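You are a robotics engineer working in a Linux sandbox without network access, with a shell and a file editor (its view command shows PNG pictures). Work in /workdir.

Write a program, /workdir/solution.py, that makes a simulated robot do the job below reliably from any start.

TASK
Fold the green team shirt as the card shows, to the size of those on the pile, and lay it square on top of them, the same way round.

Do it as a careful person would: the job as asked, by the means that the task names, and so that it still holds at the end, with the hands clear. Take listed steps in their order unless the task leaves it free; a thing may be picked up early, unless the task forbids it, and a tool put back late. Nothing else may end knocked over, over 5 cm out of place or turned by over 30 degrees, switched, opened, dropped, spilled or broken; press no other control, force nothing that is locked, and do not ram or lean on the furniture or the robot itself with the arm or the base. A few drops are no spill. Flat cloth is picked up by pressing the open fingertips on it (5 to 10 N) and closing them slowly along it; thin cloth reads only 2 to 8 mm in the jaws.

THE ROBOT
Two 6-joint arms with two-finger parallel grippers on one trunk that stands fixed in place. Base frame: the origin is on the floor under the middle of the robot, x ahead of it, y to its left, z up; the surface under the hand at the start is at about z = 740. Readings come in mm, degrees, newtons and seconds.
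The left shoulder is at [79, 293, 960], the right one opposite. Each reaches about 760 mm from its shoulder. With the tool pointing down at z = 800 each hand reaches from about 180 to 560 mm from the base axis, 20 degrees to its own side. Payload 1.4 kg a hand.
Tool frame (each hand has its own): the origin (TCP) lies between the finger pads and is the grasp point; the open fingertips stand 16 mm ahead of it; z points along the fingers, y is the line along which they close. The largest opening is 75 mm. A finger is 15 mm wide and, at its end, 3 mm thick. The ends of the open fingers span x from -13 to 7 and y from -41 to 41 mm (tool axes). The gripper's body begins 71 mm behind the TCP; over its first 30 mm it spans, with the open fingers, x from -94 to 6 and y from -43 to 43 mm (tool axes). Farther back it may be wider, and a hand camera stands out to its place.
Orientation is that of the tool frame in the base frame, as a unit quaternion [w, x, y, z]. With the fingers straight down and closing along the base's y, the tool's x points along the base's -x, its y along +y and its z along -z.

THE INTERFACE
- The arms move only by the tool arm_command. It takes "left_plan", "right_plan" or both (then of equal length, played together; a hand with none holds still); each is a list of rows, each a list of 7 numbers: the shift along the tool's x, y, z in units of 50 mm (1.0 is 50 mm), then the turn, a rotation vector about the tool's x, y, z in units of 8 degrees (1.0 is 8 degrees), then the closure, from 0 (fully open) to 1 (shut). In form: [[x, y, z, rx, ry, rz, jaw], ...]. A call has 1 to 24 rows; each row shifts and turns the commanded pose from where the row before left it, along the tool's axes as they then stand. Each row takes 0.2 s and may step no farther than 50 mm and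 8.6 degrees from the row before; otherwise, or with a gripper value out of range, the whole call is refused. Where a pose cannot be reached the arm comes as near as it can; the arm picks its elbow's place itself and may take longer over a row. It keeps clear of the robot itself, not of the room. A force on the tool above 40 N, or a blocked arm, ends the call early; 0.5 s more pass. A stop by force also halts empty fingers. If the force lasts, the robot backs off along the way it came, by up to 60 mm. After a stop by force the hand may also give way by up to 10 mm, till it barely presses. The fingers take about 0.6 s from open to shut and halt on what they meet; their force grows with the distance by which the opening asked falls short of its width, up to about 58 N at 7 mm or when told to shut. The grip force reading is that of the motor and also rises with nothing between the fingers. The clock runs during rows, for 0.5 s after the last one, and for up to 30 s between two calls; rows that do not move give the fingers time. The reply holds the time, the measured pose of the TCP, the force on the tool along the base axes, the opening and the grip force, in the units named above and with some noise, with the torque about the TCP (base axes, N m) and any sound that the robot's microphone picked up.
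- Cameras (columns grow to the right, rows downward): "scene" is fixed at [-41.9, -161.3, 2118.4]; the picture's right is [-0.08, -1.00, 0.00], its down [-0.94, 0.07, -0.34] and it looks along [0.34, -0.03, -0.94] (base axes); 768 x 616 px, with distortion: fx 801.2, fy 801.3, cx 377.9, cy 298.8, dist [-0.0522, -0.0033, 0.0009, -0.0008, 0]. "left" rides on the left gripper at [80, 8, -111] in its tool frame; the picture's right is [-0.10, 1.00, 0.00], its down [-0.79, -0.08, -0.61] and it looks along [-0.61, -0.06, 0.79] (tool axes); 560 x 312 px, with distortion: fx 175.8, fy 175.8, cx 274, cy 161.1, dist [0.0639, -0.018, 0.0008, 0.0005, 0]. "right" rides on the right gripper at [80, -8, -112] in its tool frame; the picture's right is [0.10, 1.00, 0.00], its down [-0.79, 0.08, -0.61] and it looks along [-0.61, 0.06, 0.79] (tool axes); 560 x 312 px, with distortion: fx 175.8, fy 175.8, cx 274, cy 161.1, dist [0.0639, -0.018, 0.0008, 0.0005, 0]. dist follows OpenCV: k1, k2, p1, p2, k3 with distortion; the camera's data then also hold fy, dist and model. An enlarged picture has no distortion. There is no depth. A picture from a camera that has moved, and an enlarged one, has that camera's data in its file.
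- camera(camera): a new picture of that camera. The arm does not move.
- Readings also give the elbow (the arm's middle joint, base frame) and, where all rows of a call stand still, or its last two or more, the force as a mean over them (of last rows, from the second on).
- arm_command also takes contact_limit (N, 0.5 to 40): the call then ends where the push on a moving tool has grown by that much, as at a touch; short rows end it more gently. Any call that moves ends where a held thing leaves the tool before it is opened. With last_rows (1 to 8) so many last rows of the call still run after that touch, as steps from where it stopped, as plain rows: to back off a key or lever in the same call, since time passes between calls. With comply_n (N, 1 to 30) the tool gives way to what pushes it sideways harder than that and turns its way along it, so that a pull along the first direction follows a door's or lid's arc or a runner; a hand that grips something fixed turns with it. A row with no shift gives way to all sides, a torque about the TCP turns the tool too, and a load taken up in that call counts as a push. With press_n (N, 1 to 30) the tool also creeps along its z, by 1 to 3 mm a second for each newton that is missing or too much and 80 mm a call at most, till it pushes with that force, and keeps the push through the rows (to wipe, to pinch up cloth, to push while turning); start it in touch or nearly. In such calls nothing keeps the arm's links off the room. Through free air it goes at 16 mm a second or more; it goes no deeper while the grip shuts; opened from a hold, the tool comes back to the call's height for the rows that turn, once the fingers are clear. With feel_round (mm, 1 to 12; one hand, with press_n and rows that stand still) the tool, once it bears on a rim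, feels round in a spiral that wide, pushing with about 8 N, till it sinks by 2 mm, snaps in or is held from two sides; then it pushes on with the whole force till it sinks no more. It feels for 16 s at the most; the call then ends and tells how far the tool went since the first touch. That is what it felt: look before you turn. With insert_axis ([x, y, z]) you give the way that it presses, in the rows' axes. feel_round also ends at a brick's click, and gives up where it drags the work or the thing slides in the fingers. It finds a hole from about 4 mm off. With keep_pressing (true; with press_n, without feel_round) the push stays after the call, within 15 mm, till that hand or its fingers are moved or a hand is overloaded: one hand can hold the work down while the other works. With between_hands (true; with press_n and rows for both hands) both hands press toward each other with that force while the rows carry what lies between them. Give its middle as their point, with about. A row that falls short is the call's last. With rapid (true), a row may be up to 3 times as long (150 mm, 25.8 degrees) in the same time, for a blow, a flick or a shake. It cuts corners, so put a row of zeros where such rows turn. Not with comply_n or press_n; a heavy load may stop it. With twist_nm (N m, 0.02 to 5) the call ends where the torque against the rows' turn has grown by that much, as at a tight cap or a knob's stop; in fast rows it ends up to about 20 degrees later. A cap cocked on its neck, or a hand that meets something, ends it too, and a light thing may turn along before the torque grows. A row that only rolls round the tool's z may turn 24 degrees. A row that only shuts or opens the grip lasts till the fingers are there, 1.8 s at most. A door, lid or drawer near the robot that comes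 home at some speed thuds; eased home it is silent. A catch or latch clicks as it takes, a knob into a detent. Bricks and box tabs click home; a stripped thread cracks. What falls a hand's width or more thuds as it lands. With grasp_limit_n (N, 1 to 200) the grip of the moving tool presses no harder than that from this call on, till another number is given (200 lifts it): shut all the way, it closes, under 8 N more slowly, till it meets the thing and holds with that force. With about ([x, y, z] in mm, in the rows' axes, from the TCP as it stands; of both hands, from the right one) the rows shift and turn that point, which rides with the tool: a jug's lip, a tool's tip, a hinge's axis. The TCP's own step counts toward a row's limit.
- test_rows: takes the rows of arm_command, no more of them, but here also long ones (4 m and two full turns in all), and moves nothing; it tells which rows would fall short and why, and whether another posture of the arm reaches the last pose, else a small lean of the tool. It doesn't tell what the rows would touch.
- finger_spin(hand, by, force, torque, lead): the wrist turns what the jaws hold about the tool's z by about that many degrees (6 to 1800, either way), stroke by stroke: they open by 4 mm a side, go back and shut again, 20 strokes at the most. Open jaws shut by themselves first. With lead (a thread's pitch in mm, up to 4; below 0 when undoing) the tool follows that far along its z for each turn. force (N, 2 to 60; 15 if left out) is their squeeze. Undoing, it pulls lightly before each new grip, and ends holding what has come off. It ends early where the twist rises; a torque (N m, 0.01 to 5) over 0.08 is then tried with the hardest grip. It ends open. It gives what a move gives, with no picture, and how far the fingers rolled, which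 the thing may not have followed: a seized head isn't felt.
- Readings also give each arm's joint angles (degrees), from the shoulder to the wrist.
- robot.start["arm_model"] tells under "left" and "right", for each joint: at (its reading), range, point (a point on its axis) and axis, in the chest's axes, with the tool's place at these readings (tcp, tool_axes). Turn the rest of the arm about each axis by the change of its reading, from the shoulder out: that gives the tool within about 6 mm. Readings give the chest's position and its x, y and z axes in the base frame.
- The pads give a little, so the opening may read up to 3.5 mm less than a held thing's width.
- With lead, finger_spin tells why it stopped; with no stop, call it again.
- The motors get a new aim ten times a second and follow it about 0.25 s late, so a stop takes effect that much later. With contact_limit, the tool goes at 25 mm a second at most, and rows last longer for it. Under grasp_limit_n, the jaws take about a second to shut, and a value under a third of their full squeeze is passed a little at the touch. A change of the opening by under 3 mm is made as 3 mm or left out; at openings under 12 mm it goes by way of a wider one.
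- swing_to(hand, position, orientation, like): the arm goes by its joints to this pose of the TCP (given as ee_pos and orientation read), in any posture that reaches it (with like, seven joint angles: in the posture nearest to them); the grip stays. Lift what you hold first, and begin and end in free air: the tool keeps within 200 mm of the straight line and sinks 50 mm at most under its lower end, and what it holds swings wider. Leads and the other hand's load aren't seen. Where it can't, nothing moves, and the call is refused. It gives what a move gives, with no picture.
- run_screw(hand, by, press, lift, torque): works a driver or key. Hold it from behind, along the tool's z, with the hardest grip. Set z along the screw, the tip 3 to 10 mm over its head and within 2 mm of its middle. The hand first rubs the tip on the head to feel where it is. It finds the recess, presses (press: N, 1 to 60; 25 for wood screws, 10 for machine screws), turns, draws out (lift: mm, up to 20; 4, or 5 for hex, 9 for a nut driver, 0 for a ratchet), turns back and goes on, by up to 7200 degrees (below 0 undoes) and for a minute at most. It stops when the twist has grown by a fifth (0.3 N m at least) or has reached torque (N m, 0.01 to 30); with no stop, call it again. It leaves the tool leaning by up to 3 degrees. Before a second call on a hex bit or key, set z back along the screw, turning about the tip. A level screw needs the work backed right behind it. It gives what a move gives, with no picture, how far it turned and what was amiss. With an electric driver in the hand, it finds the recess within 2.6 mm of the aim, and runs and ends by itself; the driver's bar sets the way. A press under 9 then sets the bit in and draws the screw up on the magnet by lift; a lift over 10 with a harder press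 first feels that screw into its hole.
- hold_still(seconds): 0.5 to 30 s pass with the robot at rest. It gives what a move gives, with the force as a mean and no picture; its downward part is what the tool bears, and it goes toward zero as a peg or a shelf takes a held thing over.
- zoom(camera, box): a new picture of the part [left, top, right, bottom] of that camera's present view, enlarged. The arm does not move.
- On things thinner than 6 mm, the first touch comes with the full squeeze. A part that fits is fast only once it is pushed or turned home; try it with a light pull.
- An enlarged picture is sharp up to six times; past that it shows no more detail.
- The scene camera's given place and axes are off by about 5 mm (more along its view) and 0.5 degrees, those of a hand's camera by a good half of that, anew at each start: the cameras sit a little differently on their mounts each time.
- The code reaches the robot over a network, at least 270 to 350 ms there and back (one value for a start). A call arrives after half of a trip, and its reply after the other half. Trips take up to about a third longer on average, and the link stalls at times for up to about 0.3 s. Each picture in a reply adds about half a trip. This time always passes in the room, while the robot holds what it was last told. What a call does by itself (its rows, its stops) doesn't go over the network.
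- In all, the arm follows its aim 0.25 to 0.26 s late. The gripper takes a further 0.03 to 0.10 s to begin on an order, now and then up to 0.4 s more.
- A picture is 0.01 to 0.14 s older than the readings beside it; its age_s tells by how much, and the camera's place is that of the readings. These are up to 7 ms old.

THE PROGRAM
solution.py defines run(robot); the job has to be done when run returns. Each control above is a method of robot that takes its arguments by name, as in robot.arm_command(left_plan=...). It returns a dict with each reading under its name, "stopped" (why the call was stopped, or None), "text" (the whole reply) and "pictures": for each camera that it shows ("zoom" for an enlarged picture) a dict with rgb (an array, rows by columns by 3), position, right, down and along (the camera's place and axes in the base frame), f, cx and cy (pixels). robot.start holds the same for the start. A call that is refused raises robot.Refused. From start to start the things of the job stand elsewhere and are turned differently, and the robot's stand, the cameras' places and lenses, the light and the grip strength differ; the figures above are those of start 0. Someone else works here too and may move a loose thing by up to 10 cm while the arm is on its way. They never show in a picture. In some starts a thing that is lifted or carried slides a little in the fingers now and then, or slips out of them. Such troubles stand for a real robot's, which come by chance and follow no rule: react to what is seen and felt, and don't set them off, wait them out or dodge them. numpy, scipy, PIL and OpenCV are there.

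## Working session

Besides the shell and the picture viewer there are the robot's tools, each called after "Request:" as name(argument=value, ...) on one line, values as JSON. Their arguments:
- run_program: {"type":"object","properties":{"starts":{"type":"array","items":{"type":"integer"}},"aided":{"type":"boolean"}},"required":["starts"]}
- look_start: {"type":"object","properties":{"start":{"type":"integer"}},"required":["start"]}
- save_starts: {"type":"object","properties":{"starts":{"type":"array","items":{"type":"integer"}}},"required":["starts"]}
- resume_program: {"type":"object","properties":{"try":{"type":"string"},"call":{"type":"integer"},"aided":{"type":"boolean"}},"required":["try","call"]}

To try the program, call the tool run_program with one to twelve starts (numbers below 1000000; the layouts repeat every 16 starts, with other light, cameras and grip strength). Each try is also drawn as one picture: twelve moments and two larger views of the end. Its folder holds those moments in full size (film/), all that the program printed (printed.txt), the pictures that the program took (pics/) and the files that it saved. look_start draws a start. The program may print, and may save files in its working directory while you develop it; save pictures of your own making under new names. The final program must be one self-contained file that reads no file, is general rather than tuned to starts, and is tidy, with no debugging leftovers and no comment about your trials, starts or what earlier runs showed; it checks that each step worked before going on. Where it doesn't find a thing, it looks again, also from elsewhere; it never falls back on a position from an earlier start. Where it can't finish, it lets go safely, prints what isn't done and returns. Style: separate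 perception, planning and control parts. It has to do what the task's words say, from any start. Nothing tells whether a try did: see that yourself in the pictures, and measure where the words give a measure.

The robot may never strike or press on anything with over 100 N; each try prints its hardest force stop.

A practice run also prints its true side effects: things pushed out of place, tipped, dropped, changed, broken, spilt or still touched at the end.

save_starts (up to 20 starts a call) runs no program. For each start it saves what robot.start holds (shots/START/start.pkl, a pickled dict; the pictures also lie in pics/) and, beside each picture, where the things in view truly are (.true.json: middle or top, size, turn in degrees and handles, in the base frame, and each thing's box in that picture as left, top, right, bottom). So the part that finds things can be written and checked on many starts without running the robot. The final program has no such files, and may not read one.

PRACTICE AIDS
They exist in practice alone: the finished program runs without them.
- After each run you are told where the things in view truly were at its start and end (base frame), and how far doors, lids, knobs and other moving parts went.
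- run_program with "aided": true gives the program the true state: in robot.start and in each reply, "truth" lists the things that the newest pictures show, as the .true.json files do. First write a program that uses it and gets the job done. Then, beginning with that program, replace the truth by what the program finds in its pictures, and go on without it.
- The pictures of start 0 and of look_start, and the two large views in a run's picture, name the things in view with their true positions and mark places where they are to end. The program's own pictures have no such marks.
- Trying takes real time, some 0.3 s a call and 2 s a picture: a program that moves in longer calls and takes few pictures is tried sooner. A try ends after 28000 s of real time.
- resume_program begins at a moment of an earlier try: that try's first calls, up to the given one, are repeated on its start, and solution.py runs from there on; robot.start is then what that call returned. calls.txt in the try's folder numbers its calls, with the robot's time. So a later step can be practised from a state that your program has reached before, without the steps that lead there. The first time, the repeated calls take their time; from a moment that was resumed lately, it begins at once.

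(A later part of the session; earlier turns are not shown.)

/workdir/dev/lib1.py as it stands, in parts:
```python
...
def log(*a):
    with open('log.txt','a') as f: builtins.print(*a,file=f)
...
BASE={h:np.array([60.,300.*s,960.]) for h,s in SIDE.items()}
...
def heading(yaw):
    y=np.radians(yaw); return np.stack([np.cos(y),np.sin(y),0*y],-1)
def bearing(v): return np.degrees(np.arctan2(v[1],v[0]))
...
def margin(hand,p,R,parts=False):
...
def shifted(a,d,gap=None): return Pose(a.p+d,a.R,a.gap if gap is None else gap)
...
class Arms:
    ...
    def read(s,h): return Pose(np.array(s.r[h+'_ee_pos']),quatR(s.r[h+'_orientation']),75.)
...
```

```bash
cd /workdir; cat dev/e6.py; cat dev/mock.py; cat dev/util.py
```

```text
MOCK='MOCK' in os.environ
def pinch(A,grips):
    """grips: hand -> (point of the still finger, direction to the moving finger, R, opening, depth, tool point)"""
    def at(h,z,o):
        p,out,R,op,depth,pt=grips[h]; return pose(p+out*o/2+UP*z,R,o,pt)
    P={}
    for h,(p,out,R,op,depth,pt) in grips.items():
        P[h]=line(A.cmd[h],at(h,-depth,op),4)+line(at(h,-depth,op),at(h,-depth,0),6)+[at(h,-depth,0)]*2
    A.play(P); builtins.print('op',[A.r[h+'_opening'] for h in grips],end=' ')
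def hover(A,grips,z=25,hi=80):
    P={}; T={h:[pose(p+out*op/2+UP*k,R,op,pt) for k in (hi,z)] for h,(p,out,R,op,depth,pt) in grips.items()}
    n=max(len(swing(h,A.cmd[h],T[h][0])) for h in T)
    A.play({h:swing(h,A.cmd[h],T[h][0],n)+line(*T[h],3) for h in T})
def sleeve(A,F,h,side,a=45,g=26,op=46,du=12,hk=0.4,over=7,z1=18,press=12,sweep=35):
    u,v=np.array([383,277])+a*np.array([-.84,-.54])-g*np.array([-.54,.84]); u1,v1=u+du,216-v-over
    (p,),(a0,)=fit(h,[F.P(u,side*(v+op/2),0)],[F.yaw+side*25,8,0],[(4,6),(7,6),(1,0)],name='cuff')
    (q,),(a1,)=fit(h,[F.P(u1,side*(v1-sweep-10),z1)],[2*F.yaw-a0[0],8,side*20],[(4,8),(7,7),(6,8)],name='cuff end')
    G={h:(F.P(u,side*v,0),side*p.R[:,1],p.R,op,press,None)}; hover(A,G,15,70); pinch(A,G)
    s=np.arange(17)/16; p0=F.P(u,side*v,8); b=F.P(u1,side*v1,z1); d=np.linalg.norm(p0-b)/2
    pts=p0+np.outer((1-np.cos(np.pi*s))/2,b-p0)+np.outer(hk*d*np.sin(np.pi*s),UP)
    path=[pose(x,orient(*(a0+(a1-a0)*k)),0.) for x,k in zip(pts,s)]; A.play({h:path})
    e=path[-1]; lead=-side*e.R[:,1]; o=shifted(e,lead*15+UP*max(0,-lead[2]*30),30.); w=shifted(o,-side*F.b*sweep); up=shifted(w,[-35,0,45])
    A.play({h:line(e,o,2)+[o]+line(o,w,3)+line(w,up,2)+swing(h,up,pose(F.P(200,side*150,190),orient(F.yaw,12),75.))}); A.pic(h,'scene')
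def hem(A,F,g=32,op=48,inset=24,press=4,xf=262,H=280,z1=32,sweep=30,uend=470,roll1=0):
    t=A.truth[0]; vv=76
    if not MOCK:
        c=np.array(t['corners'])[:,:2]; k=np.argsort(F.uv(c)[:,0]); o=c[k[:2]].mean(0); F=Frame(o,bearing(c[k[2:]].mean(0)-o)); vv=np.clip(np.linalg.norm(c[k[0]]-c[k[1]])/2-inset,68,85)
    u0=-2; v0=0
    A.go(**{h:pose(F.P(70,s*125,130),orient(F.yaw-s*90,22),75.) for h,s in SIDE.items()})
    for lean in (19,22,25,28,32):
        G={}; ang={}; T={}
        for h,s in SIDE.items():
            (p,),(ang[h],)=fit(h,[F.P(u0+g-op/2,v0+s*vv,0)],[F.yaw-s*90,lean,0],[(1,0),(1,0),(3,8)],name='hem')
            G[h]=(F.P(u0+g,v0+s*vv,0),-F.a,p.R,op,press,None); w=F.b*s*-3
            T[h]=[shifted(p,w+UP*80),shifted(p,w-UP*press),shifted(p,w+F.a*op/2+UP*8)]+fit(h,F.P(np.array([(xf-F.o[0])/F.a[0],130,230]),s*(vv-3),np.array([H,190,40])),ang[h]*[1,1,0],[(1,0),(1,0),(4,12)])[0]
        if A.reachable(T): break
    builtins.print('lean',lean,'vv',round(vv),end=' ')
    hover(A,G,30,80); A.pic('left'); pinch(A,G)
    if min(A.r['left_opening'],A.r['right_opening'])<.3: raise Abort()
    uf=(xf-F.o[0])/F.a[0]; k=np.arange(11)/10
    A.play({h:fit(h,F.P(u0+g+(uf-u0-g)*k,v0+s*vv+0*k,8+(H-8)*k),ang[h]*[1,1,0]+np.outer(1-k,ang[h]*[0,0,1]),[(1,0),(1,0),(4,12)],name='lift')[0] for h,s in SIDE.items()})
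    A.pic('scene'); builtins.print('lifted',local(F,A.truth[0]))
    un,vn=(uf+275,v0) if MOCK else F.uv(A.truth[0]['neck']); ue=un-483+uend-g; um=un+15-244+10; Hm=245-g-10
    k=np.arange(1,13)/12*np.pi/2; U=np.r_[uf,(uf+um)/2,um,um+(ue-um)*np.sin(k),ue+15+sweep]; Z=np.r_[H,(H+Hm)/2,Hm,z1+(Hm-z1)*np.cos(k),z1]; V=v0+(vn-v0)*np.linspace(0,1,len(U))
    P={h:fit(h,F.P(U,V+s*vv,Z),ang[h]*[1,1,0]+np.outer(np.linspace(0,1,len(U)),[0,0,s*roll1]),[(1,0),(1,0),(4,12)],name='lay hem')[0] for h,s in SIDE.items()}
    A.play({h:P[h][:-1] for h in P}); A.pic('scene'); builtins.print('laid',local(F,A.truth[0]))
    Q={}
    for h,s in SIDE.items():
        e,w=P[h][-2],P[h][-1]._replace(gap=30.); o=shifted(e,F.a*15,30.); up=shifted(w,-F.a*30+UP*50)
        Q[h]=line(e,o,2)+[o]+line(o,w,3)+line(w,up,2)+swing(h,up,pose(F.P(um+60,v0+s*150,190),orient(F.yaw-s*70,15),75.),7)
    A.play(Q); A.pic('scene','left','right'); builtins.print('hem done',local(F,A.truth[0]))
    return Frame(F.P(um+112,v0),F.yaw)
def packet(t,guess):
    if MOCK: return guess,244,215
    c=np.array(t['corners'])[:,:2]; n=np.array(t['neck'][:2]); k=np.argsort(guess.uv(c)[:,0]); f=c[k[:2]].mean(0); e=c[k[2:]].mean(0)
    F=Frame((f+e)/2,bearing(e-f)); q=F.uv(c); lo,hi=q[k[:2],0].min()-3,F.uv(n)[0]+15
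    return Frame(F.P((lo+hi)/2,0),F.yaw),hi-lo,np.ptp(q[:,1])
def spin(A,K,goal,turn,press=10):
    h='right'; n=int(abs(turn)/8)+1; k=np.arange(n+1)/n; az=bearing(K.o-BASE[h])
    pts=K.o+np.outer(k,goal-K.o)-UP*press
    path,ang=fit(h,pts,np.c_[az-turn/2+turn*k,13+0*k,0*k],[(1,0),(3,6),(1,0)],75.,name='spin')
    a=path[0]; A.play({'left':swing('left',A.cmd['left'],PARK['left']),h:swing(h,A.cmd[h],shifted(a,UP*110))+line(shifted(a,UP*110),shifted(a,UP*65),2)})
    e=path[-1]; A.play({h:line(A.cmd[h],a,4)+path+[e]+line(e,shifted(e,UP*90),3)}); A.pic(h,'scene')
def transfer(A,K,L,W,pile,edge,sg,g=40,op=60,lean=-42,press=6,ex=1.5,roll1=0,sweep=25,z1=18):
    h='right'; yaw=wrap(pile['yaw']+90); c=np.array([*pile['centre'][:2],802.])
    if edge=='fold': dp=yaw; out=K.yaw+180; size=L; S=244
    else: dp=yaw-90; out=K.yaw-90; size=W; S=215
    d=heading(dp); o=heading(out); Lh=size-g+5; near=c-d*S/2
    wish=lambda y,r=0: np.stack(np.broadcast_arrays(y+90*sg,lean,-sg*r),-1)
    (_,p),_=fit(h,K.o+o*(size/2-g+op/2)+np.outer([75,0],UP),wish(out),[(3,3),(1,0),(3,2)],point=BLADE,name='clamp')
    G={h:(K.o+o*(size/2-g),o,p.R,op,press,BLADE)}
    k=np.arange(13)/12; p0=G[h][0]+UP*8; top=K.o-o*(size/2-40)+UP*(Lh+20)
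    lift=p0+np.outer(1-np.cos(k*np.pi/2),(top-p0)*[1,1,0])+np.outer(np.sin(k*np.pi/2),(top-p0)*UP); ly=out+0*k
    far=near+d*(S+25)+UP*(Lh+25); k=np.arange(1,17)/16; k=k*k*(3-2*k); A0=top-BASE[h]; A1=far-BASE[h]
    r=np.hypot(*A0[:2])+(np.hypot(*A1[:2])-np.hypot(*A0[:2]))*k; carry=BASE[h]+heading(bearing(A0)+(bearing(A1)-bearing(A0))*k)*r[:,None]; carry[:,2]=top[2]+(far[2]-top[2])*np.minimum(1,np.arange(1,17)/4); cy=out+wrap(dp-out)*k
    k=np.arange(17)/16; lay=near+np.outer(S+25+(g-S-25)*k,d)+np.outer(z1+(Lh-35-z1)*(1-np.minimum(k/.94,1)**ex),UP)
    pts=np.r_[lift,carry,[far,(far+lay[0])/2],lay]; Y=np.r_[ly,cy,np.full(19,cy[-1])]; Rl=np.r_[np.zeros(31),roll1*k]
    P,ang=fit(h,pts,wish(Y,Rl),[(3,5),(1,0),(6,10)],point=BLADE,name='carry'); log(np.round(ang[::3].T))
    hover(A,G,55,75); A.pic(h); pinch(A,G); A.pic('scene')
    A.play({h:P[:13]}); A.pic('scene'); A.play({h:P[13:30]}); A.pic('scene'); A.play({h:P[30:40]}); A.pic('scene'); A.play({h:P[40:]}); A.pic('scene')
    e=P[-1]; y=e.R[:,1]*np.sign(e.R[:,1]@d)
    if sweep: o=shifted(e,-y*15+UP*max(0,y[2]*30),30.); w=shifted(o,-d*sweep)
    else: o=shifted(e,y*12,25.); w=shifted(o,np.cross(y,np.cross(UP,y))*25-d*10)
    up=shifted(w,UP*60+d*15); log('release margin',[round(margin(h,x.p,x.R)) for x in (o,w,up)])
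    A.play({h:line(e,o,2)+[o]+line(o,w,3)+line(w,up,3)})
    A.pic('scene'); builtins.print('end',local(Frame(c,yaw),A.truth[0],'corners'))
    A.go(right=pose(c+d*30+UP*150,orient(bearing(c-BASE[h]),14),75.)); A.pic(h)
    A.go(right=Pose(np.array([330,0,1000.]),orient(30,10),75.)); A.pic('scene')
def run(robot):
    try: job(robot)
    except Abort: builtins.print('aborted')
def job(robot):
    k=variant(); A=Arms(robot); A.truth=robot.start['truth']; F=shirt_frame(A.truth[0]); n=(k//16)%4
    pile={13:dict(centre=[319,-358],yaw=-103),4:dict(centre=[355,-439],yaw=-119),2:dict(centre=[411,-517],yaw=-69)}[k%16]
    edge='side' if k%16==2 else 'fold'
    A.go(**PARK)
    for h,side in SIDE.items():
        sleeve(A,F,h,side)
        if side==1: A.go(left=PARK[h])
    A.mark('sides')
    K=hem(A,F,**[dict(),dict(g=40,op=56,sweep=38),dict(roll1=-20),dict(g=26,op=44,sweep=20,H=260)][n]); A.mark('hem')
    K,L,W=packet(A.truth[0],K); goal=np.array([360,-40,TABLE]); az=bearing(goal-BASE['right'])
    sg=-1 if k%16==13 else 1; turn=wrap((az+12*sg-180 if edge=='fold' else az+12*sg+90)-K.yaw)
    builtins.print('packet',round(L),round(W),round(K.yaw)); want=K.yaw+turn
    if L>300: raise Abort()
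    for i in range(2):
        spin(A,K,goal,wrap(want-K.yaw),[10,4,16,10][n]); A.mark('spun')
        K,L,W=packet(A.truth[0],Frame(goal,want) if MOCK else Frame(goal,bearing(np.array(A.truth[0]['neck'])-A.truth[0]['centre']))); builtins.print('packet',round(L),round(W),round(wrap(K.yaw-want)))
        if abs(wrap(K.yaw-want))<14: break
    transfer(A,K,L,W,pile,edge,sg,**[dict(),dict(g=55,op=72,sweep=40,ex=2),dict(g=30,op=48,lean=-45,roll1=25,sweep=0),dict(g=45,op=65,lean=-38,roll1=25,sweep=0,ex=1.2)][n]); A.mark('end')
import sys,pickle,json,runpy,numpy as np
class M:
    def __init__(s,k):
        s.start=pickle.load(open(f'/workdir/shots/{k}/start.pkl','rb')); s.start['truth']=json.load(open(f'/workdir/shots/{k}/pics/000_scene.true.json'))['things']; s.rows=0
    def arm_command(s,**k):
        for h in ('left_plan','right_plan'):
            if h in k:
                assert 1<=len(k[h])<=24
                for r in k[h]: assert np.linalg.norm(r[:3])<=1 and np.linalg.norm(r[3:6])<=1.07 and 0<=r[6]<=1
        return s.start
    def camera(s,**k): return s.start
    def test_rows(s,**k): return {'text':'every row is in reach'}
    def zoom(s,**k): return s.start
for k in sys.argv[1:]:
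    print('start',k); runpy.run_path('/workdir/solution.py')['run'](M(k))
import numpy as np, cv2, json, pickle
from PIL import Image
def loadpic(path):
    d=json.load(open(path+'.json')); d={k:(np.array(v) if isinstance(v,list) else v) for k,v in d.items()}
    d['rgb']=np.array(Image.open(path+'.png').convert('RGB')); return d
def project(c,P):
    P=np.asarray(P,float)-c['position']
    x=P@c['right'];y=P@c['down'];z=P@c['along']
    z=np.where(z>1,z,np.nan)
    x=x/z;y=y/z
    k1,k2,p1,p2,k3=c.get('dist',np.zeros(5))
    r2=x*x+y*y; g=1+k1*r2+k2*r2*r2+k3*r2**3
    g=np.where(r2<3.6,g,np.nan)
    u=x*g+2*p1*x*y+p2*(r2+2*x*x); v=y*g+p1*(r2+2*y*y)+2*p2*x*y
    return np.stack([u*c['f']+c['cx'],v*c.get('fy',c['f'])+c['cy']],-1)
def top(c,z=742,x0=100,x1=900,y0=-800,y1=550,res=2):
    X,Y=np.meshgrid(np.arange(x1,x0,-res),np.arange(y1,y0,-res),indexing='ij')
    uv=np.nan_to_num(project(c,np.stack([X,Y,np.full(X.shape,z)],-1)),nan=-10).astype(np.float32)
    return cv2.remap(c['rgb'],uv[...,0],uv[...,1],cv2.INTER_LINEAR)
def truth(s): return json.load(open(f'/workdir/shots/{s}/pics/000_scene.true.json'))['things']
```

```bash
cd /workdir/dev; cat lib1.py e6.py > ../solution.py; for k in 13 29 45 61 4 20 36 52 2 18 34 50; do rm -f log.txt; echo "== $k"; MOCK=1 START=$k python3 mock.py $((k%16)) >/dev/null; grep -E "release margin|fit (carry|clamp|spin|lay hem)|swing margin" log.txt | cut -c1-110 | tr '\n' ';'; echo; done
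```

```text
== 13
  fit lay hem left margin 13 at 0 of 16 why 1 [-84.  19.   0.] [-84.  19.   0.] [-84.  19.   0.];  fit lay hem right margin 11 at 0 of 16 why 1 [96. 19.  0.] [96. 19.  0.] [96. 19. -8.];  fit spin right margin 21 at 0 of 21 why 0 [122.  13.   0.] [43. 13.  0.] [-35.  13.   0.];  fit clamp right margin 22 at 0 of 2 why 0 [-61. -42.   0.] [-61. -42.   0.] [-61. -42.   0.];  fit carry right margin 7 at 31 of 48 why 1 [-61. -42.   0.] [-99. -42.  12.] [-103.  -42.    0.];release margin [-7, -31, 25];
== 29
  fit lay hem left margin 13 at 0 of 16 why 1 [-84.  19.   0.] [-84.  19.   0.] [-84.  19.   0.];  fit lay hem right margin 11 at 0 of 16 why 1 [96. 19.  0.] [96. 19.  0.] [96. 19. -8.];  fit spin right margin 20 at 0 of 21 why 0 [122.  13.   0.] [43. 13.  0.] [-35.  13.   0.];  fit clamp right margin 28 at 0 of 2 why 0 [-61. -42.   0.] [-61. -42.   0.] [-61. -42.   0.];  fit carry right margin 6 at 31 of 48 why 1 [-61. -42.   0.] [-96. -42.  12.] [-103.  -42.    0.];release margin [8, -31, 25];
== 45
  fit lay hem left margin 9 at 12 of 16 why 1 [-84.  19.   0.] [-84.  19. -11.] [-84.  19.  -8.];  fit lay hem right margin 6 at 6 of 16 why 1 [96. 19.  0.] [96. 19.  3.] [96. 19. -8.];  fit spin right margin 21 at 0 of 21 why 0 [122.  13.   0.] [43. 13.  0.] [-35.  13.   0.];  fit clamp right margin 18 at 1 of 2 why 0 [-61. -45.   0.] [-61. -45.   0.] [-61. -45.   0.];  fit carry right margin 6 at 16 of 48 why 1 [-61. -45.   0.] [-99. -45.  12.] [-94. -45.   1.];release margin [19, 9, 19];
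== 61
  fit lay hem left margin 18 at 0 of 16 why 1 [-84.  19.   0.] [-84.  19.   0.] [-84.  19.   0.];  fit lay hem right margin 12 at 12 of 16 why 0 [96. 19.  0.] [96. 19.  0.] [96. 19. -8.];  fit spin right margin 21 at 0 of 21 why 0 [122.  13.   0.] [43. 13.  0.] [-35.  13.   0.];  fit clamp right margin 24 at 0 of 2 why 0 [-61. -38.   0.] [-61. -38.   0.] [-61. -38.   0.];  fit carry right margin 6 at 47 of 48 why 5 [-61. -38.   0.] [-96. -38.  12.] [-103.  -38.   19.];release margin [17, 0, 29];
== 4
  fit lay hem left margin 15 at 0 of 16 why 1 [-78.  19.   0.] [-78.  19.   0.] [-78.  19.   0.];  fit lay hem right margin 7 at 12 of 16 why 0 [102.  19.   0.] [102.  19.   0.] [102.  19. -12.];  fit spin right margin 20 at 0 of 19 why 0 [113.  13.   0.] [44. 13.  0.] [-26.  13.   0.];  fit clamp right margin 22 at 0 of 2 why 0 [143. -42.   0.] [143. -42.   0.] [143. -42.   0.];  fit carry right margin 6 at 17 of 48 why 1 [143. -42.   0.] [ 77. -42. -18.] [ 61. -42.   0.];release margin [43, 26, 28];
== 20
  fit lay hem left margin 15 at 0 of 16 why 1 [-78.  19.   0.] [-78.  19.   0.] [-78.  19.   0.];  fit lay hem right margin 9 at 0 of 16 why 1 [102.  19.   0.] [102.  19.   0.] [102.  19. -12.];  fit spin right margin 20 at 0 of 19 why 0 [113.  13.   0.] [44. 13.  0.] [-26.  13.   0.];  fit clamp right margin 28 at 0 of 2 why 0 [143. -42.   0.] [143. -42.   0.] [143. -42.   0.];  fit carry right margin 6 at 28 of 48 why 1 [143. -42.   0.] [ 74. -42. -18.] [ 61. -42.   0.];release margin [43, 26, 28];
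== 36
  fit lay hem left margin 13 at 15 of 16 why 0 [-78.  19.   0.] [-78.  19. -11.] [-78.  19. -12.];  fit lay hem right margin 6 at 5 of 16 why 1 [102.  19.   0.] [102.  19.   3.] [102.  19. -12.];  fit spin right margin 20 at 0 of 19 why 0 [113.  13.   0.] [44. 13.  0.] [-26.  13.   0.];  fit clamp right margin 18 at 1 of 2 why 0 [143. -45.   0.] [143. -45.   0.] [143. -45.   0.];  fit carry right margin 6 at 19 of 48 why 1 [143. -45.   0.] [ 80. -45. -12.] [ 61. -45. -25.];release margin [33, 31, 38];
== 52
  fit lay hem left margin 20 at 0 of 16 why 1 [-78.  19.   0.] [-78.  19.   0.] [-78.  19.   0.];  fit lay hem right margin 6 at 10 of 16 why 0 [102.  19.   0.] [102.  19.   0.] [102.  19.  -8.];  fit spin right margin 20 at 0 of 19 why 0 [113.  13.   0.] [44. 13.  0.] [-26.  13.   0.];  fit clamp right margin 24 at 0 of 2 why 0 [143. -38.   0.] [143. -38.   0.] [143. -38.   0.];  fit carry right margin 6 at 28 of 48 why 1 [143. -38.   0.] [ 74. -38. -18.] [ 61. -38. -25.];release margin [31, 29, 37];
== 2
  swing margin right 2;  swing margin right 2;  fit lay hem left margin 11 at 0 of 16 why 1 [-95.  19.   0.] [-95.  19.   0.] [-95.  19.   8.];  fit lay hem right margin 14 at 0 of 16 why 1 [85. 19.  0.] [85. 19.  0.] [85. 19.  0.];  fit spin right margin 45 at 0 of 20 why 1 [-39.  13.   0.] [40. 13.  0.] [110.  13.   0.];  fit clamp right margin 29 at 0 of 2 why 3 [143. -42.   0.] [143. -42.   0.] [143. -42.   0.];  fit carry right margin 6 at 34 of 48 why 1 [143. -42.   0.] [ 49. -42. -30.] [ 24. -42.  -6.];release margin [8, 9, -1];  swing margin right 1;
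== 18
  fit lay hem left margin 11 at 0 of 16 why 1 [-95.  19.   0.] [-95.  19.   0.] [-95.  19.   8.];  fit lay hem right margin 14 at 0 of 16 why 1 [85. 19.  0.] [85. 19.  0.] [85. 19.  0.];  fit spin right margin 44 at 0 of 20 why 1 [-39.  13.   0.] [40. 13.  0.] [110.  13.   0.];  fit clamp right margin 29 at 0 of 2 why 3 [143. -42.   0.] [143. -42.   0.] [143. -42.   0.];  fit carry right margin 6 at 27 of 48 why 0 [143. -42.   0.] [ 52. -42. -24.] [ 24. -42. -12.];release margin [11, 12, 2];
== 34
  swing margin right 2;  swing margin right 2;  fit lay hem left margin 6 at 15 of 16 why 0 [-95.  19.   0.] [-95.  19.  -7.] [-95.  19.   4.];  fit lay hem right margin 7 at 15 of 16 why 0 [85. 19.  0.] [85. 19. 11.] [85. 19.  8.];  fit spin right margin 45 at 0 of 20 why 3 [-39.  13.   0.] [40. 13.  0.] [110.  13.   0.];  fit clamp right margin 28 at 1 of 2 why 0 [143. -45.   0.] [143. -45.   0.] [143. -45.   0.];  fit carry right margin 6 at 42 of 48 why 1 [143. -45.   0.] [ 52. -45. -30.] [ 24. -45. -31.];release margin [13, 10, 0];
== 50
  swing margin right -2;  swing margin right -2;  fit lay hem left margin 8 at 15 of 16 why 0 [-95.  19.   0.] [-95.  19.   0.] [-95.  19.   4.];  fit lay hem right margin 18 at 0 of 16 why 1 [85. 19.  0.] [85. 19.  0.] [85. 19.  0.];  fit spin right margin 45 at 0 of 20 why 1 [-39.  13.   0.] [40. 13.  0.] [110.  13.   0.];  fit clamp right margin 28 at 0 of 2 why 3 [143. -38.   0.] [143. -38.   0.] [143. -38.   0.];  fit carry right margin 6 at 32 of 48 why 1 [143. -38.   0.] [ 46. -38. -30.] [ 21. -38. -25.];release margin [20, 16, 6];
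```

```bash
cd /workdir/dev; python3 - <<'E'
s=open('e6.py').read()
s=s.replace("""    up=shifted(w,UP*60+d*15); log(""","""    for _ in range(6):
        if margin(h,w.p,w.R)<3: w=shifted(o,(w.p-o.p)*.7)
    up=shifted(w,UP*60+d*15)
    for _ in range(6):
        if margin(h,up.p,up.R)<4: up=shifted(up,-heading(bearing(up.p-BASE[h]))*4)
    log(""")
s=s.replace("**[dict(),dict(g=55,op=72,sweep=40,ex=2),","**[dict(roll1=15*(sg<0)),dict(g=55,op=72,sweep=40,ex=2,roll1=15*(sg<0)),")
s=s.replace("dict(g=45,op=65,lean=-38,roll1=25,sweep=0,ex=1.2)","dict(g=45,op=65,lean=-39,roll1=27,sweep=0,ex=1.2)")
open('e6.py','w').write(s)
E
cat lib1.py e6.py > ../solution.py; for k in 13 29 45 61 4 20 36 52 2 18 34 50; do rm -f log.txt; echo -n "== $k"; MOCK=1 START=$k python3 mock.py $((k%16)) >/dev/null; grep -E "release margin|swing margin" log.txt | cut -c1-110 | tr '\n' ';'; echo; done
```

```text
== 13release margin [-7, -9, 27];
== 29release margin [4, -1, 29];
== 45release margin [19, 9, 19];
== 61release margin [19, 3, 32];
== 4release margin [43, 26, 28];
== 20release margin [43, 26, 28];
== 36release margin [33, 31, 38];
== 52release margin [30, 28, 36];
== 2  swing margin right 2;  swing margin right 2;release margin [8, 9, 2];
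== 18release margin [11, 12, 4];
== 34  swing margin right 2;  swing margin right 2;release margin [13, 10, 3];
== 50  swing margin right -2;  swing margin right -2;release margin [19, 16, 5];
```

```bash
cd /workdir/dev; sed -i 's/roll1=15\*(sg<0)/roll1=24*(sg<0)/g' e6.py; cat lib1.py e6.py > ../solution.py; for k in 13 29; do rm -f log.txt; echo -n "== $k"; MOCK=1 START=$k python3 mock.py $((k%16)) >/dev/null; grep -E "release margin|swing margin" log.txt | cut -c1-110 | tr '\n' ';'; echo; done
```

```text
== 13release margin [-7, -10, 25];
== 29release margin [-1, -5, 25];
```

Request:
run_program(starts=[13,29,45,61,4,20,36,52,2,18,34,50], aided=true)

```text
start 13: the program ran to its end; ended at 93 s after 42 calls; force stops 0; side effects: none; picture: runs/009_start13/film.png
truly, at the start (base frame, mm): green team shirt middle [489.0, 52.0, 742.0], its own corners (two of the hem, then the upper outer ends) [[249.0, -156.0, 742.0], [212.0, 207.0, 743.0], [587.0, 338.0, 743.0], [643.0, -208.0, 743.0]], the middle of its top edge [712.0, 75.0, 742.0], 100% lying open; folded team shirt middle [319.0, -358.0, 792.0], turned -103.0 degrees; folded team shirt middle [320.0, -373.0, 771.0], turned -102.0 degrees; folded team shirt middle [327.0, -366.0, 750.0], turned -105.0 degrees; folding card middle [630.0, -499.0, 873.0], turned -89.0 degrees
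truly, at the end (base frame, mm): green team shirt middle [381.0, -6.0, 751.0], its own corners (two of the hem, then the upper outer ends) [[251.0, -60.0, 750.0], [359.0, -143.0, 755.0], [348.0, 8.0, 751.0], [394.0, -51.0, 755.0]], the middle of its top edge [307.0, -97.0, 742.0], 28% lying open; folded team shirt middle [319.0, -358.0, 792.0], turned -103.0 degrees; folded team shirt middle [320.0, -373.0, 771.0], turned -102.0 degrees; folded team shirt middle [327.0, -366.0, 750.0], turned -105.0 degrees
op [2.4] op [2.2] lean 19 vv 77 op [2.2, 3.1] lifted [[19,-54,290],[5,83,286],[186,-30,13],[195,38,32],[293,6,2]] top 302
laid [[244,-52,44],[231,90,43],[186,-30,12],[195,43,17],[293,6,2]] top 60
hem done [[300,-59,11],[287,89,28],[186,-30,12],[195,43,17],[293,6,2]] top 41
packet 241 206 6
packet 243 206 70
packet 239 205 21
op [0.5] short/stop at call 41
aborted

start 29: the program ran to its end; ended at 117 s after 55 calls; force stops 0; side effects: none; picture: runs/009_start29/film.png
truly, at the start (base frame, mm): green team shirt middle [489.0, 52.0, 742.0], its own corners (two of the hem, then the upper outer ends) [[249.0, -156.0, 742.0], [212.0, 207.0, 743.0], [587.0, 338.0, 743.0], [643.0, -208.0, 743.0]], the middle of its top edge [712.0, 75.0, 742.0], 100% lying open; folded team shirt middle [320.0, -358.0, 792.0], turned -103.0 degrees; folded team shirt middle [320.0, -373.0, 771.0], turned -102.0 degrees; folded team shirt middle [327.0, -366.0, 750.0], turned -105.0 degrees
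truly, at the end (base frame, mm): green team shirt middle [353.0, -430.0, 804.0], its own corners (two of the hem, then the upper outer ends) [[451.0, -385.0, 767.0], [384.0, -438.0, 812.0], [387.0, -472.0, 821.0], [474.0, -321.0, 741.0]], the middle of its top edge [373.0, -533.0, 741.0], 23% lying open; folded team shirt middle [319.0, -358.0, 792.0], turned -103.0 degrees; folded team shirt middle [320.0, -373.0, 771.0], turned -102.0 degrees; folded team shirt middle [327.0, -366.0, 750.0], turned -105.0 degrees
op [2.2] op [3.0] lean 22 vv 73 op [3.3, 3.3] lifted [[14,-71,288],[10,77,281],[181,-42,17],[195,30,16],[279,-12,2]] top 308
laid [[219,-85,43],[218,67,38],[180,-42,15],[195,29,10],[279,-12,2]] top 63
hem done [[282,-78,30],[267,60,26],[180,-42,16],[196,30,11],[279,-12,2]] top 43
packet 248 188 12
packet 247 190 55
packet 247 193 12
op [27.0] end [[-93,-66,144],[-10,-134,35],[166,-80,9],[163,86,4],[86,-158,2]] top 147

start 45: the program ran to its end; ended at 117 s after 55 calls; force stops 0; side effects: none; picture: runs/009_start45/film.png
truly, at the start (base frame, mm): green team shirt middle [489.0, 52.0, 742.0], its own corners (two of the hem, then the upper outer ends) [[249.0, -156.0, 742.0], [212.0, 207.0, 743.0], [587.0, 338.0, 743.0], [643.0, -208.0, 743.0]], the middle of its top edge [712.0, 75.0, 742.0], 100% lying open; folded team shirt middle [320.0, -358.0, 792.0], turned -103.0 degrees; folded team shirt middle [320.0, -373.0, 771.0], turned -102.0 degrees; folded team shirt middle [327.0, -366.0, 750.0], turned -105.0 degrees
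truly, at the end (base frame, mm): green team shirt middle [356.0, -425.0, 821.0], its own corners (two of the hem, then the upper outer ends) [[454.0, -457.0, 745.0], [383.0, -481.0, 804.0], [389.0, -427.0, 842.0], [357.0, -451.0, 822.0]], the middle of its top edge [421.0, -452.0, 759.0], 19% lying open; folded team shirt middle [319.0, -358.0, 792.0], turned -103.0 degrees; folded team shirt middle [320.0, -373.0, 771.0], turned -102.0 degrees; folded team shirt middle [327.0, -366.0, 750.0], turned -105.0 degrees
op [2.4] op [2.2] lean 22 vv 77 op [2.2, 1.9] lifted [[8,-84,291],[1,57,280],[202,-53,17],[197,18,29],[296,-10,2]] top 304
laid [[236,-99,41],[247,57,30],[201,-53,16],[196,18,14],[296,-11,2]] top 61
hem done [[275,-90,38],[266,48,30],[201,-53,16],[196,19,15],[296,-11,2]] top 55
packet 244 204 8
packet 243 204 47
packet 246 204 16
op [0.0] end [[-75,-56,77],[48,-154,74],[171,-77,53],[117,29,62],[121,-69,19]] top 124

start 61: the program ran to its end; ended at 120 s after 55 calls; force stops 0; side effects: none; picture: runs/009_start61/film.png
truly, at the start (base frame, mm): green team shirt middle [489.0, 52.0, 742.0], its own corners (two of the hem, then the upper outer ends) [[249.0, -156.0, 742.0], [212.0, 207.0, 743.0], [587.0, 338.0, 743.0], [643.0, -208.0, 743.0]], the middle of its top edge [712.0, 75.0, 742.0], 100% lying open; folded team shirt middle [319.0, -358.0, 792.0], turned -103.0 degrees; folded team shirt middle [320.0, -373.0, 771.0], turned -102.0 degrees; folded team shirt middle [327.0, -366.0, 750.0], turned -105.0 degrees
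truly, at the end (base frame, mm): green team shirt middle [355.0, -369.0, 818.0], its own corners (two of the hem, then the upper outer ends) [[427.0, -307.0, 814.0], [391.0, -401.0, 803.0], [443.0, -368.0, 799.0], [392.0, -423.0, 817.0]], the middle of its top edge [450.0, -364.0, 770.0], 25% lying open; folded team shirt middle [319.0, -358.0, 792.0], turned -103.0 degrees; folded team shirt middle [320.0, -373.0, 771.0], turned -102.0 degrees; folded team shirt middle [327.0, -366.0, 750.0], turned -105.0 degrees
op [4.1] op [3.1] lean 22 vv 72 op [2.5, 2.7] lifted [[5,-72,264],[13,68,263],[236,-40,17],[227,51,24],[323,-11,2]] top 283
laid [[266,-82,43],[276,63,38],[236,-40,15],[227,51,16],[322,-11,2]] top 65
hem done [[318,-79,35],[324,57,25],[235,-40,16],[227,52,16],[322,-12,2]] top 43
packet 242 194 5
packet 242 191 63
packet 241 192 14
op [5.9] end [[-79,69,90],[-48,-95,80],[168,-70,58],[119,116,53],[129,24,30]] top 105

start 4: the program ran to its end; ended at 46 s after 21 calls; force stops 0; side effects: none; picture: runs/009_start4/film.png
truly, at the start (base frame, mm): green team shirt middle [478.0, 63.0, 742.0], its own corners (two of the hem, then the upper outer ends) [[261.0, -169.0, 742.0], [186.0, 188.0, 743.0], [545.0, 358.0, 743.0], [659.0, -180.0, 743.0]], the middle of its top edge [697.0, 109.0, 742.0], 100% lying open; folded team shirt middle [355.0, -439.0, 792.0], turned -119.0 degrees; folded team shirt middle [354.0, -442.0, 771.0], turned -118.0 degrees; folded team shirt middle [362.0, -440.0, 750.0], turned -121.0 degrees
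truly, at the end (base frame, mm): green team shirt middle [484.0, 66.0, 747.0], its own corners (two of the hem, then the upper outer ends) [[258.0, -67.0, 750.0], [224.0, 105.0, 754.0], [615.0, 63.0, 756.0], [587.0, 161.0, 762.0]], the middle of its top edge [702.0, 100.0, 742.0], 52% lying open; folded team shirt middle [355.0, -439.0, 792.0], turned -119.0 degrees; folded team shirt middle [354.0, -442.0, 771.0], turned -118.0 degrees; folded team shirt middle [362.0, -440.0, 750.0], turned -121.0 degrees
op [3.3] op [3.0] lean 28 vv 72 short/stop at call 20
aborted

start 20: the program ran to its end; ended at 119 s after 54 calls; force stops 0; side effects: none; picture: runs/009_start20/film.png
truly, at the start (base frame, mm): green team shirt middle [478.0, 63.0, 742.0], its own corners (two of the hem, then the upper outer ends) [[261.0, -169.0, 742.0], [186.0, 188.0, 743.0], [545.0, 358.0, 743.0], [659.0, -180.0, 743.0]], the middle of its top edge [697.0, 109.0, 742.0], 100% lying open; folded team shirt middle [355.0, -439.0, 792.0], turned -119.0 degrees; folded team shirt middle [354.0, -442.0, 771.0], turned -118.0 degrees; folded team shirt middle [362.0, -440.0, 750.0], turned -121.0 degrees
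truly, at the end (base frame, mm): green team shirt middle [385.0, -459.0, 814.0], its own corners (two of the hem, then the upper outer ends) [[505.0, -447.0, 797.0], [429.0, -517.0, 803.0], [430.0, -460.0, 820.0], [393.0, -539.0, 818.0]], the middle of its top edge [477.0, -505.0, 774.0], 27% lying open
op [3.2] op [2.4] lean 19 vv 75 op [3.6, 4.8] lifted [[26,-80,297],[23,80,277],[189,-38,17],[184,55,19],[280,-16,2]] top 313
laid [[224,-99,55],[220,59,34],[188,-39,15],[185,56,9],[280,-16,2]] top 71
hem done [[274,-98,29],[272,61,28],[189,-39,15],[185,56,10],[280,-16,2]] top 48
packet 242 195 12
packet 242 195 41
packet 241 194 10
op [4.4] end [[-63,-108,78],[146,-99,44],[150,90,58],[-62,90,70],[139,1,34]] top 102

start 36: the program ran to its end; ended at 119 s after 58 calls; force stops 0; side effects: none; picture: runs/009_start36/film.png
truly, at the start (base frame, mm): green team shirt middle [478.0, 63.0, 742.0], its own corners (two of the hem, then the upper outer ends) [[261.0, -169.0, 742.0], [186.0, 188.0, 743.0], [545.0, 358.0, 743.0], [659.0, -180.0, 743.0]], the middle of its top edge [697.0, 109.0, 742.0], 100% lying open; folded team shirt middle [355.0, -439.0, 792.0], turned -119.0 degrees; folded team shirt middle [354.0, -442.0, 771.0], turned -118.0 degrees; folded team shirt middle [362.0, -440.0, 750.0], turned -121.0 degrees
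truly, at the end (base frame, mm): green team shirt middle [381.0, -501.0, 813.0], its own corners (two of the hem, then the upper outer ends) [[474.0, -496.0, 742.0], [409.0, -580.0, 796.0], [380.0, -543.0, 843.0], [521.0, -461.0, 741.0]], the middle of its top edge [435.0, -568.0, 795.0], 24% lying open
op [3.4] op [3.1] lean 32 vv 73 op [3.4, 6.6] lifted [[26,-80,289],[22,89,273],[211,-44,16],[200,53,20],[300,-19,2]] top 303
laid [[251,-103,41],[248,62,40],[210,-45,14],[201,54,10],[299,-20,2]] top 54
hem done [[293,-99,38],[298,42,36],[210,-45,14],[202,55,11],[299,-20,2]] top 53
packet 244 195 13
packet 241 200 39
packet 240 198 2
op [2.1] end [[-93,-98,84],[136,-141,57],[177,75,9],[-37,15,78],[133,-74,55]] top 114

start 52: the program ran to its end; ended at 119 s after 58 calls; force stops 0; side effects: none; picture: runs/009_start52/film.png
truly, at the start (base frame, mm): green team shirt middle [478.0, 63.0, 742.0], its own corners (two of the hem, then the upper outer ends) [[261.0, -169.0, 742.0], [186.0, 188.0, 743.0], [545.0, 358.0, 743.0], [659.0, -180.0, 743.0]], the middle of its top edge [697.0, 109.0, 742.0], 100% lying open; folded team shirt middle [355.0, -439.0, 792.0], turned -119.0 degrees; folded team shirt middle [354.0, -442.0, 771.0], turned -118.0 degrees; folded team shirt middle [362.0, -440.0, 750.0], turned -121.0 degrees
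truly, at the end (base frame, mm): green team shirt middle [369.0, -462.0, 811.0], its own corners (two of the hem, then the upper outer ends) [[501.0, -434.0, 796.0], [412.0, -593.0, 779.0], [423.0, -458.0, 812.0], [361.0, -544.0, 812.0]], the middle of its top edge [463.0, -520.0, 777.0], 28% lying open
op [3.3] op [3.3] lean 32 vv 71 op [2.2, 3.5] lifted [[19,-75,263],[9,77,249],[240,-36,18],[231,58,22],[332,-19,2]] top 283
laid [[282,-95,33],[273,27,43],[240,-37,16],[233,60,11],[331,-20,2]] top 58
hem done [[324,-90,38],[347,18,20],[240,-37,16],[233,60,11],[331,-20,2]] top 54
packet 239 194 11
packet 239 194 31
packet 239 194 6
op [6.4] end [[-83,-104,74],[129,-118,45],[127,103,67],[-78,83,88],[134,-18,37]] top 106

start 2: the program ran to its end; ended at 48 s after 22 calls; force stops 0; side effects: none; picture: runs/009_start2/film.png
truly, at the start (base frame, mm): green team shirt middle [453.0, -38.0, 742.0], its own corners (two of the hem, then the upper outer ends) [[177.0, -195.0, 742.0], [212.0, 169.0, 743.0], [606.0, 223.0, 743.0], [553.0, -323.0, 743.0]], the middle of its top edge [676.0, -59.0, 742.0], 100% lying open; folded team shirt middle [411.0, -517.0, 792.0], turned -69.0 degrees; folded team shirt middle [417.0, -522.0, 771.0], turned -68.0 degrees; folded team shirt middle [420.0, -512.0, 750.0], turned -70.0 degrees
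truly, at the end (base frame, mm): green team shirt middle [461.0, -34.0, 747.0], its own corners (two of the hem, then the upper outer ends) [[201.0, -103.0, 749.0], [224.0, 74.0, 746.0], [581.0, -62.0, 761.0], [587.0, 1.0, 760.0]], the middle of its top edge [679.0, -51.0, 742.0], 54% lying open
op [3.0] op [2.8] lean 32 vv 77 short/stop at call 21
aborted

start 18: the program ran to its end; ended at 47 s after 22 calls; force stops 0; side effects: none; picture: runs/009_start18/film.png
truly, at the start (base frame, mm): green team shirt middle [453.0, -38.0, 742.0], its own corners (two of the hem, then the upper outer ends) [[177.0, -195.0, 742.0], [212.0, 169.0, 743.0], [606.0, 223.0, 743.0], [553.0, -323.0, 743.0]], the middle of its top edge [676.0, -59.0, 742.0], 100% lying open; folded team shirt middle [411.0, -517.0, 792.0], turned -69.0 degrees; folded team shirt middle [417.0, -522.0, 771.0], turned -68.0 degrees; folded team shirt middle [420.0, -512.0, 750.0], turned -70.0 degrees
truly, at the end (base frame, mm): green team shirt middle [463.0, -35.0, 747.0], its own corners (two of the hem, then the upper outer ends) [[207.0, -83.0, 746.0], [224.0, 82.0, 753.0], [586.0, -69.0, 756.0], [597.0, -8.0, 769.0]], the middle of its top edge [680.0, -62.0, 742.0], 53% lying open
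op [3.0] op [6.0] lean 32 vv 70 short/stop at call 21
aborted

start 34: the program ran to its end; ended at 125 s after 59 calls; force stops 0; side effects: none; picture: runs/009_start34/film.png
truly, at the start (base frame, mm): green team shirt middle [453.0, -38.0, 742.0], its own corners (two of the hem, then the upper outer ends) [[177.0, -195.0, 742.0], [212.0, 169.0, 743.0], [606.0, 223.0, 743.0], [553.0, -323.0, 743.0]], the middle of its top edge [676.0, -59.0, 742.0], 100% lying open; folded team shirt middle [411.0, -517.0, 792.0], turned -69.0 degrees; folded team shirt middle [417.0, -522.0, 771.0], turned -68.0 degrees; folded team shirt middle [420.0, -512.0, 750.0], turned -70.0 degrees
truly, at the end (base frame, mm): green team shirt middle [422.0, -548.0, 822.0], its own corners (two of the hem, then the upper outer ends) [[502.0, -440.0, 815.0], [560.0, -545.0, 784.0], [471.0, -575.0, 834.0], [434.0, -560.0, 818.0]], the middle of its top edge [527.0, -587.0, 791.0], 24% lying open
op [3.2] op [2.9] lean 32 vv 77 op [3.2, 2.5] lifted [[46,-82,280],[53,84,281],[233,-25,22],[231,45,18],[327,2,2]] top 294
laid [[277,-78,42],[281,84,36],[233,-25,20],[230,45,13],[327,2,2]] top 54
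hem done [[327,-69,23],[316,90,26],[233,-25,20],[230,46,14],[327,2,2]] top 49
packet 245 203 -3
packet 240 204 -24
packet 242 204 -5
op [5.8] end [[-75,75,87],[-84,-72,83],[105,-119,54],[117,87,71],[83,-107,51]] top 121

start 50: the program ran to its end; ended at 49 s after 22 calls; force stops 0; side effects: uniforme is still touched; picture: runs/009_start50/film.png
truly, at the start (base frame, mm): green team shirt middle [453.0, -38.0, 742.0], its own corners (two of the hem, then the upper outer ends) [[177.0, -195.0, 742.0], [212.0, 169.0, 743.0], [606.0, 223.0, 743.0], [553.0, -323.0, 743.0]], the middle of its top edge [676.0, -59.0, 742.0], 100% lying open; folded team shirt middle [411.0, -517.0, 792.0], turned -69.0 degrees; folded team shirt middle [417.0, -522.0, 771.0], turned -68.0 degrees; folded team shirt middle [420.0, -512.0, 750.0], turned -70.0 degrees
truly, at the end (base frame, mm): green team shirt middle [459.0, -33.0, 747.0], its own corners (two of the hem, then the upper outer ends) [[201.0, -108.0, 751.0], [221.0, 81.0, 751.0], [580.0, -63.0, 759.0], [588.0, 2.0, 759.0]], the middle of its top edge [678.0, -48.0, 742.0], 55% lying open
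op [2.9] op [2.9] lean 32 vv 77 short/stop at call 21
aborted
```

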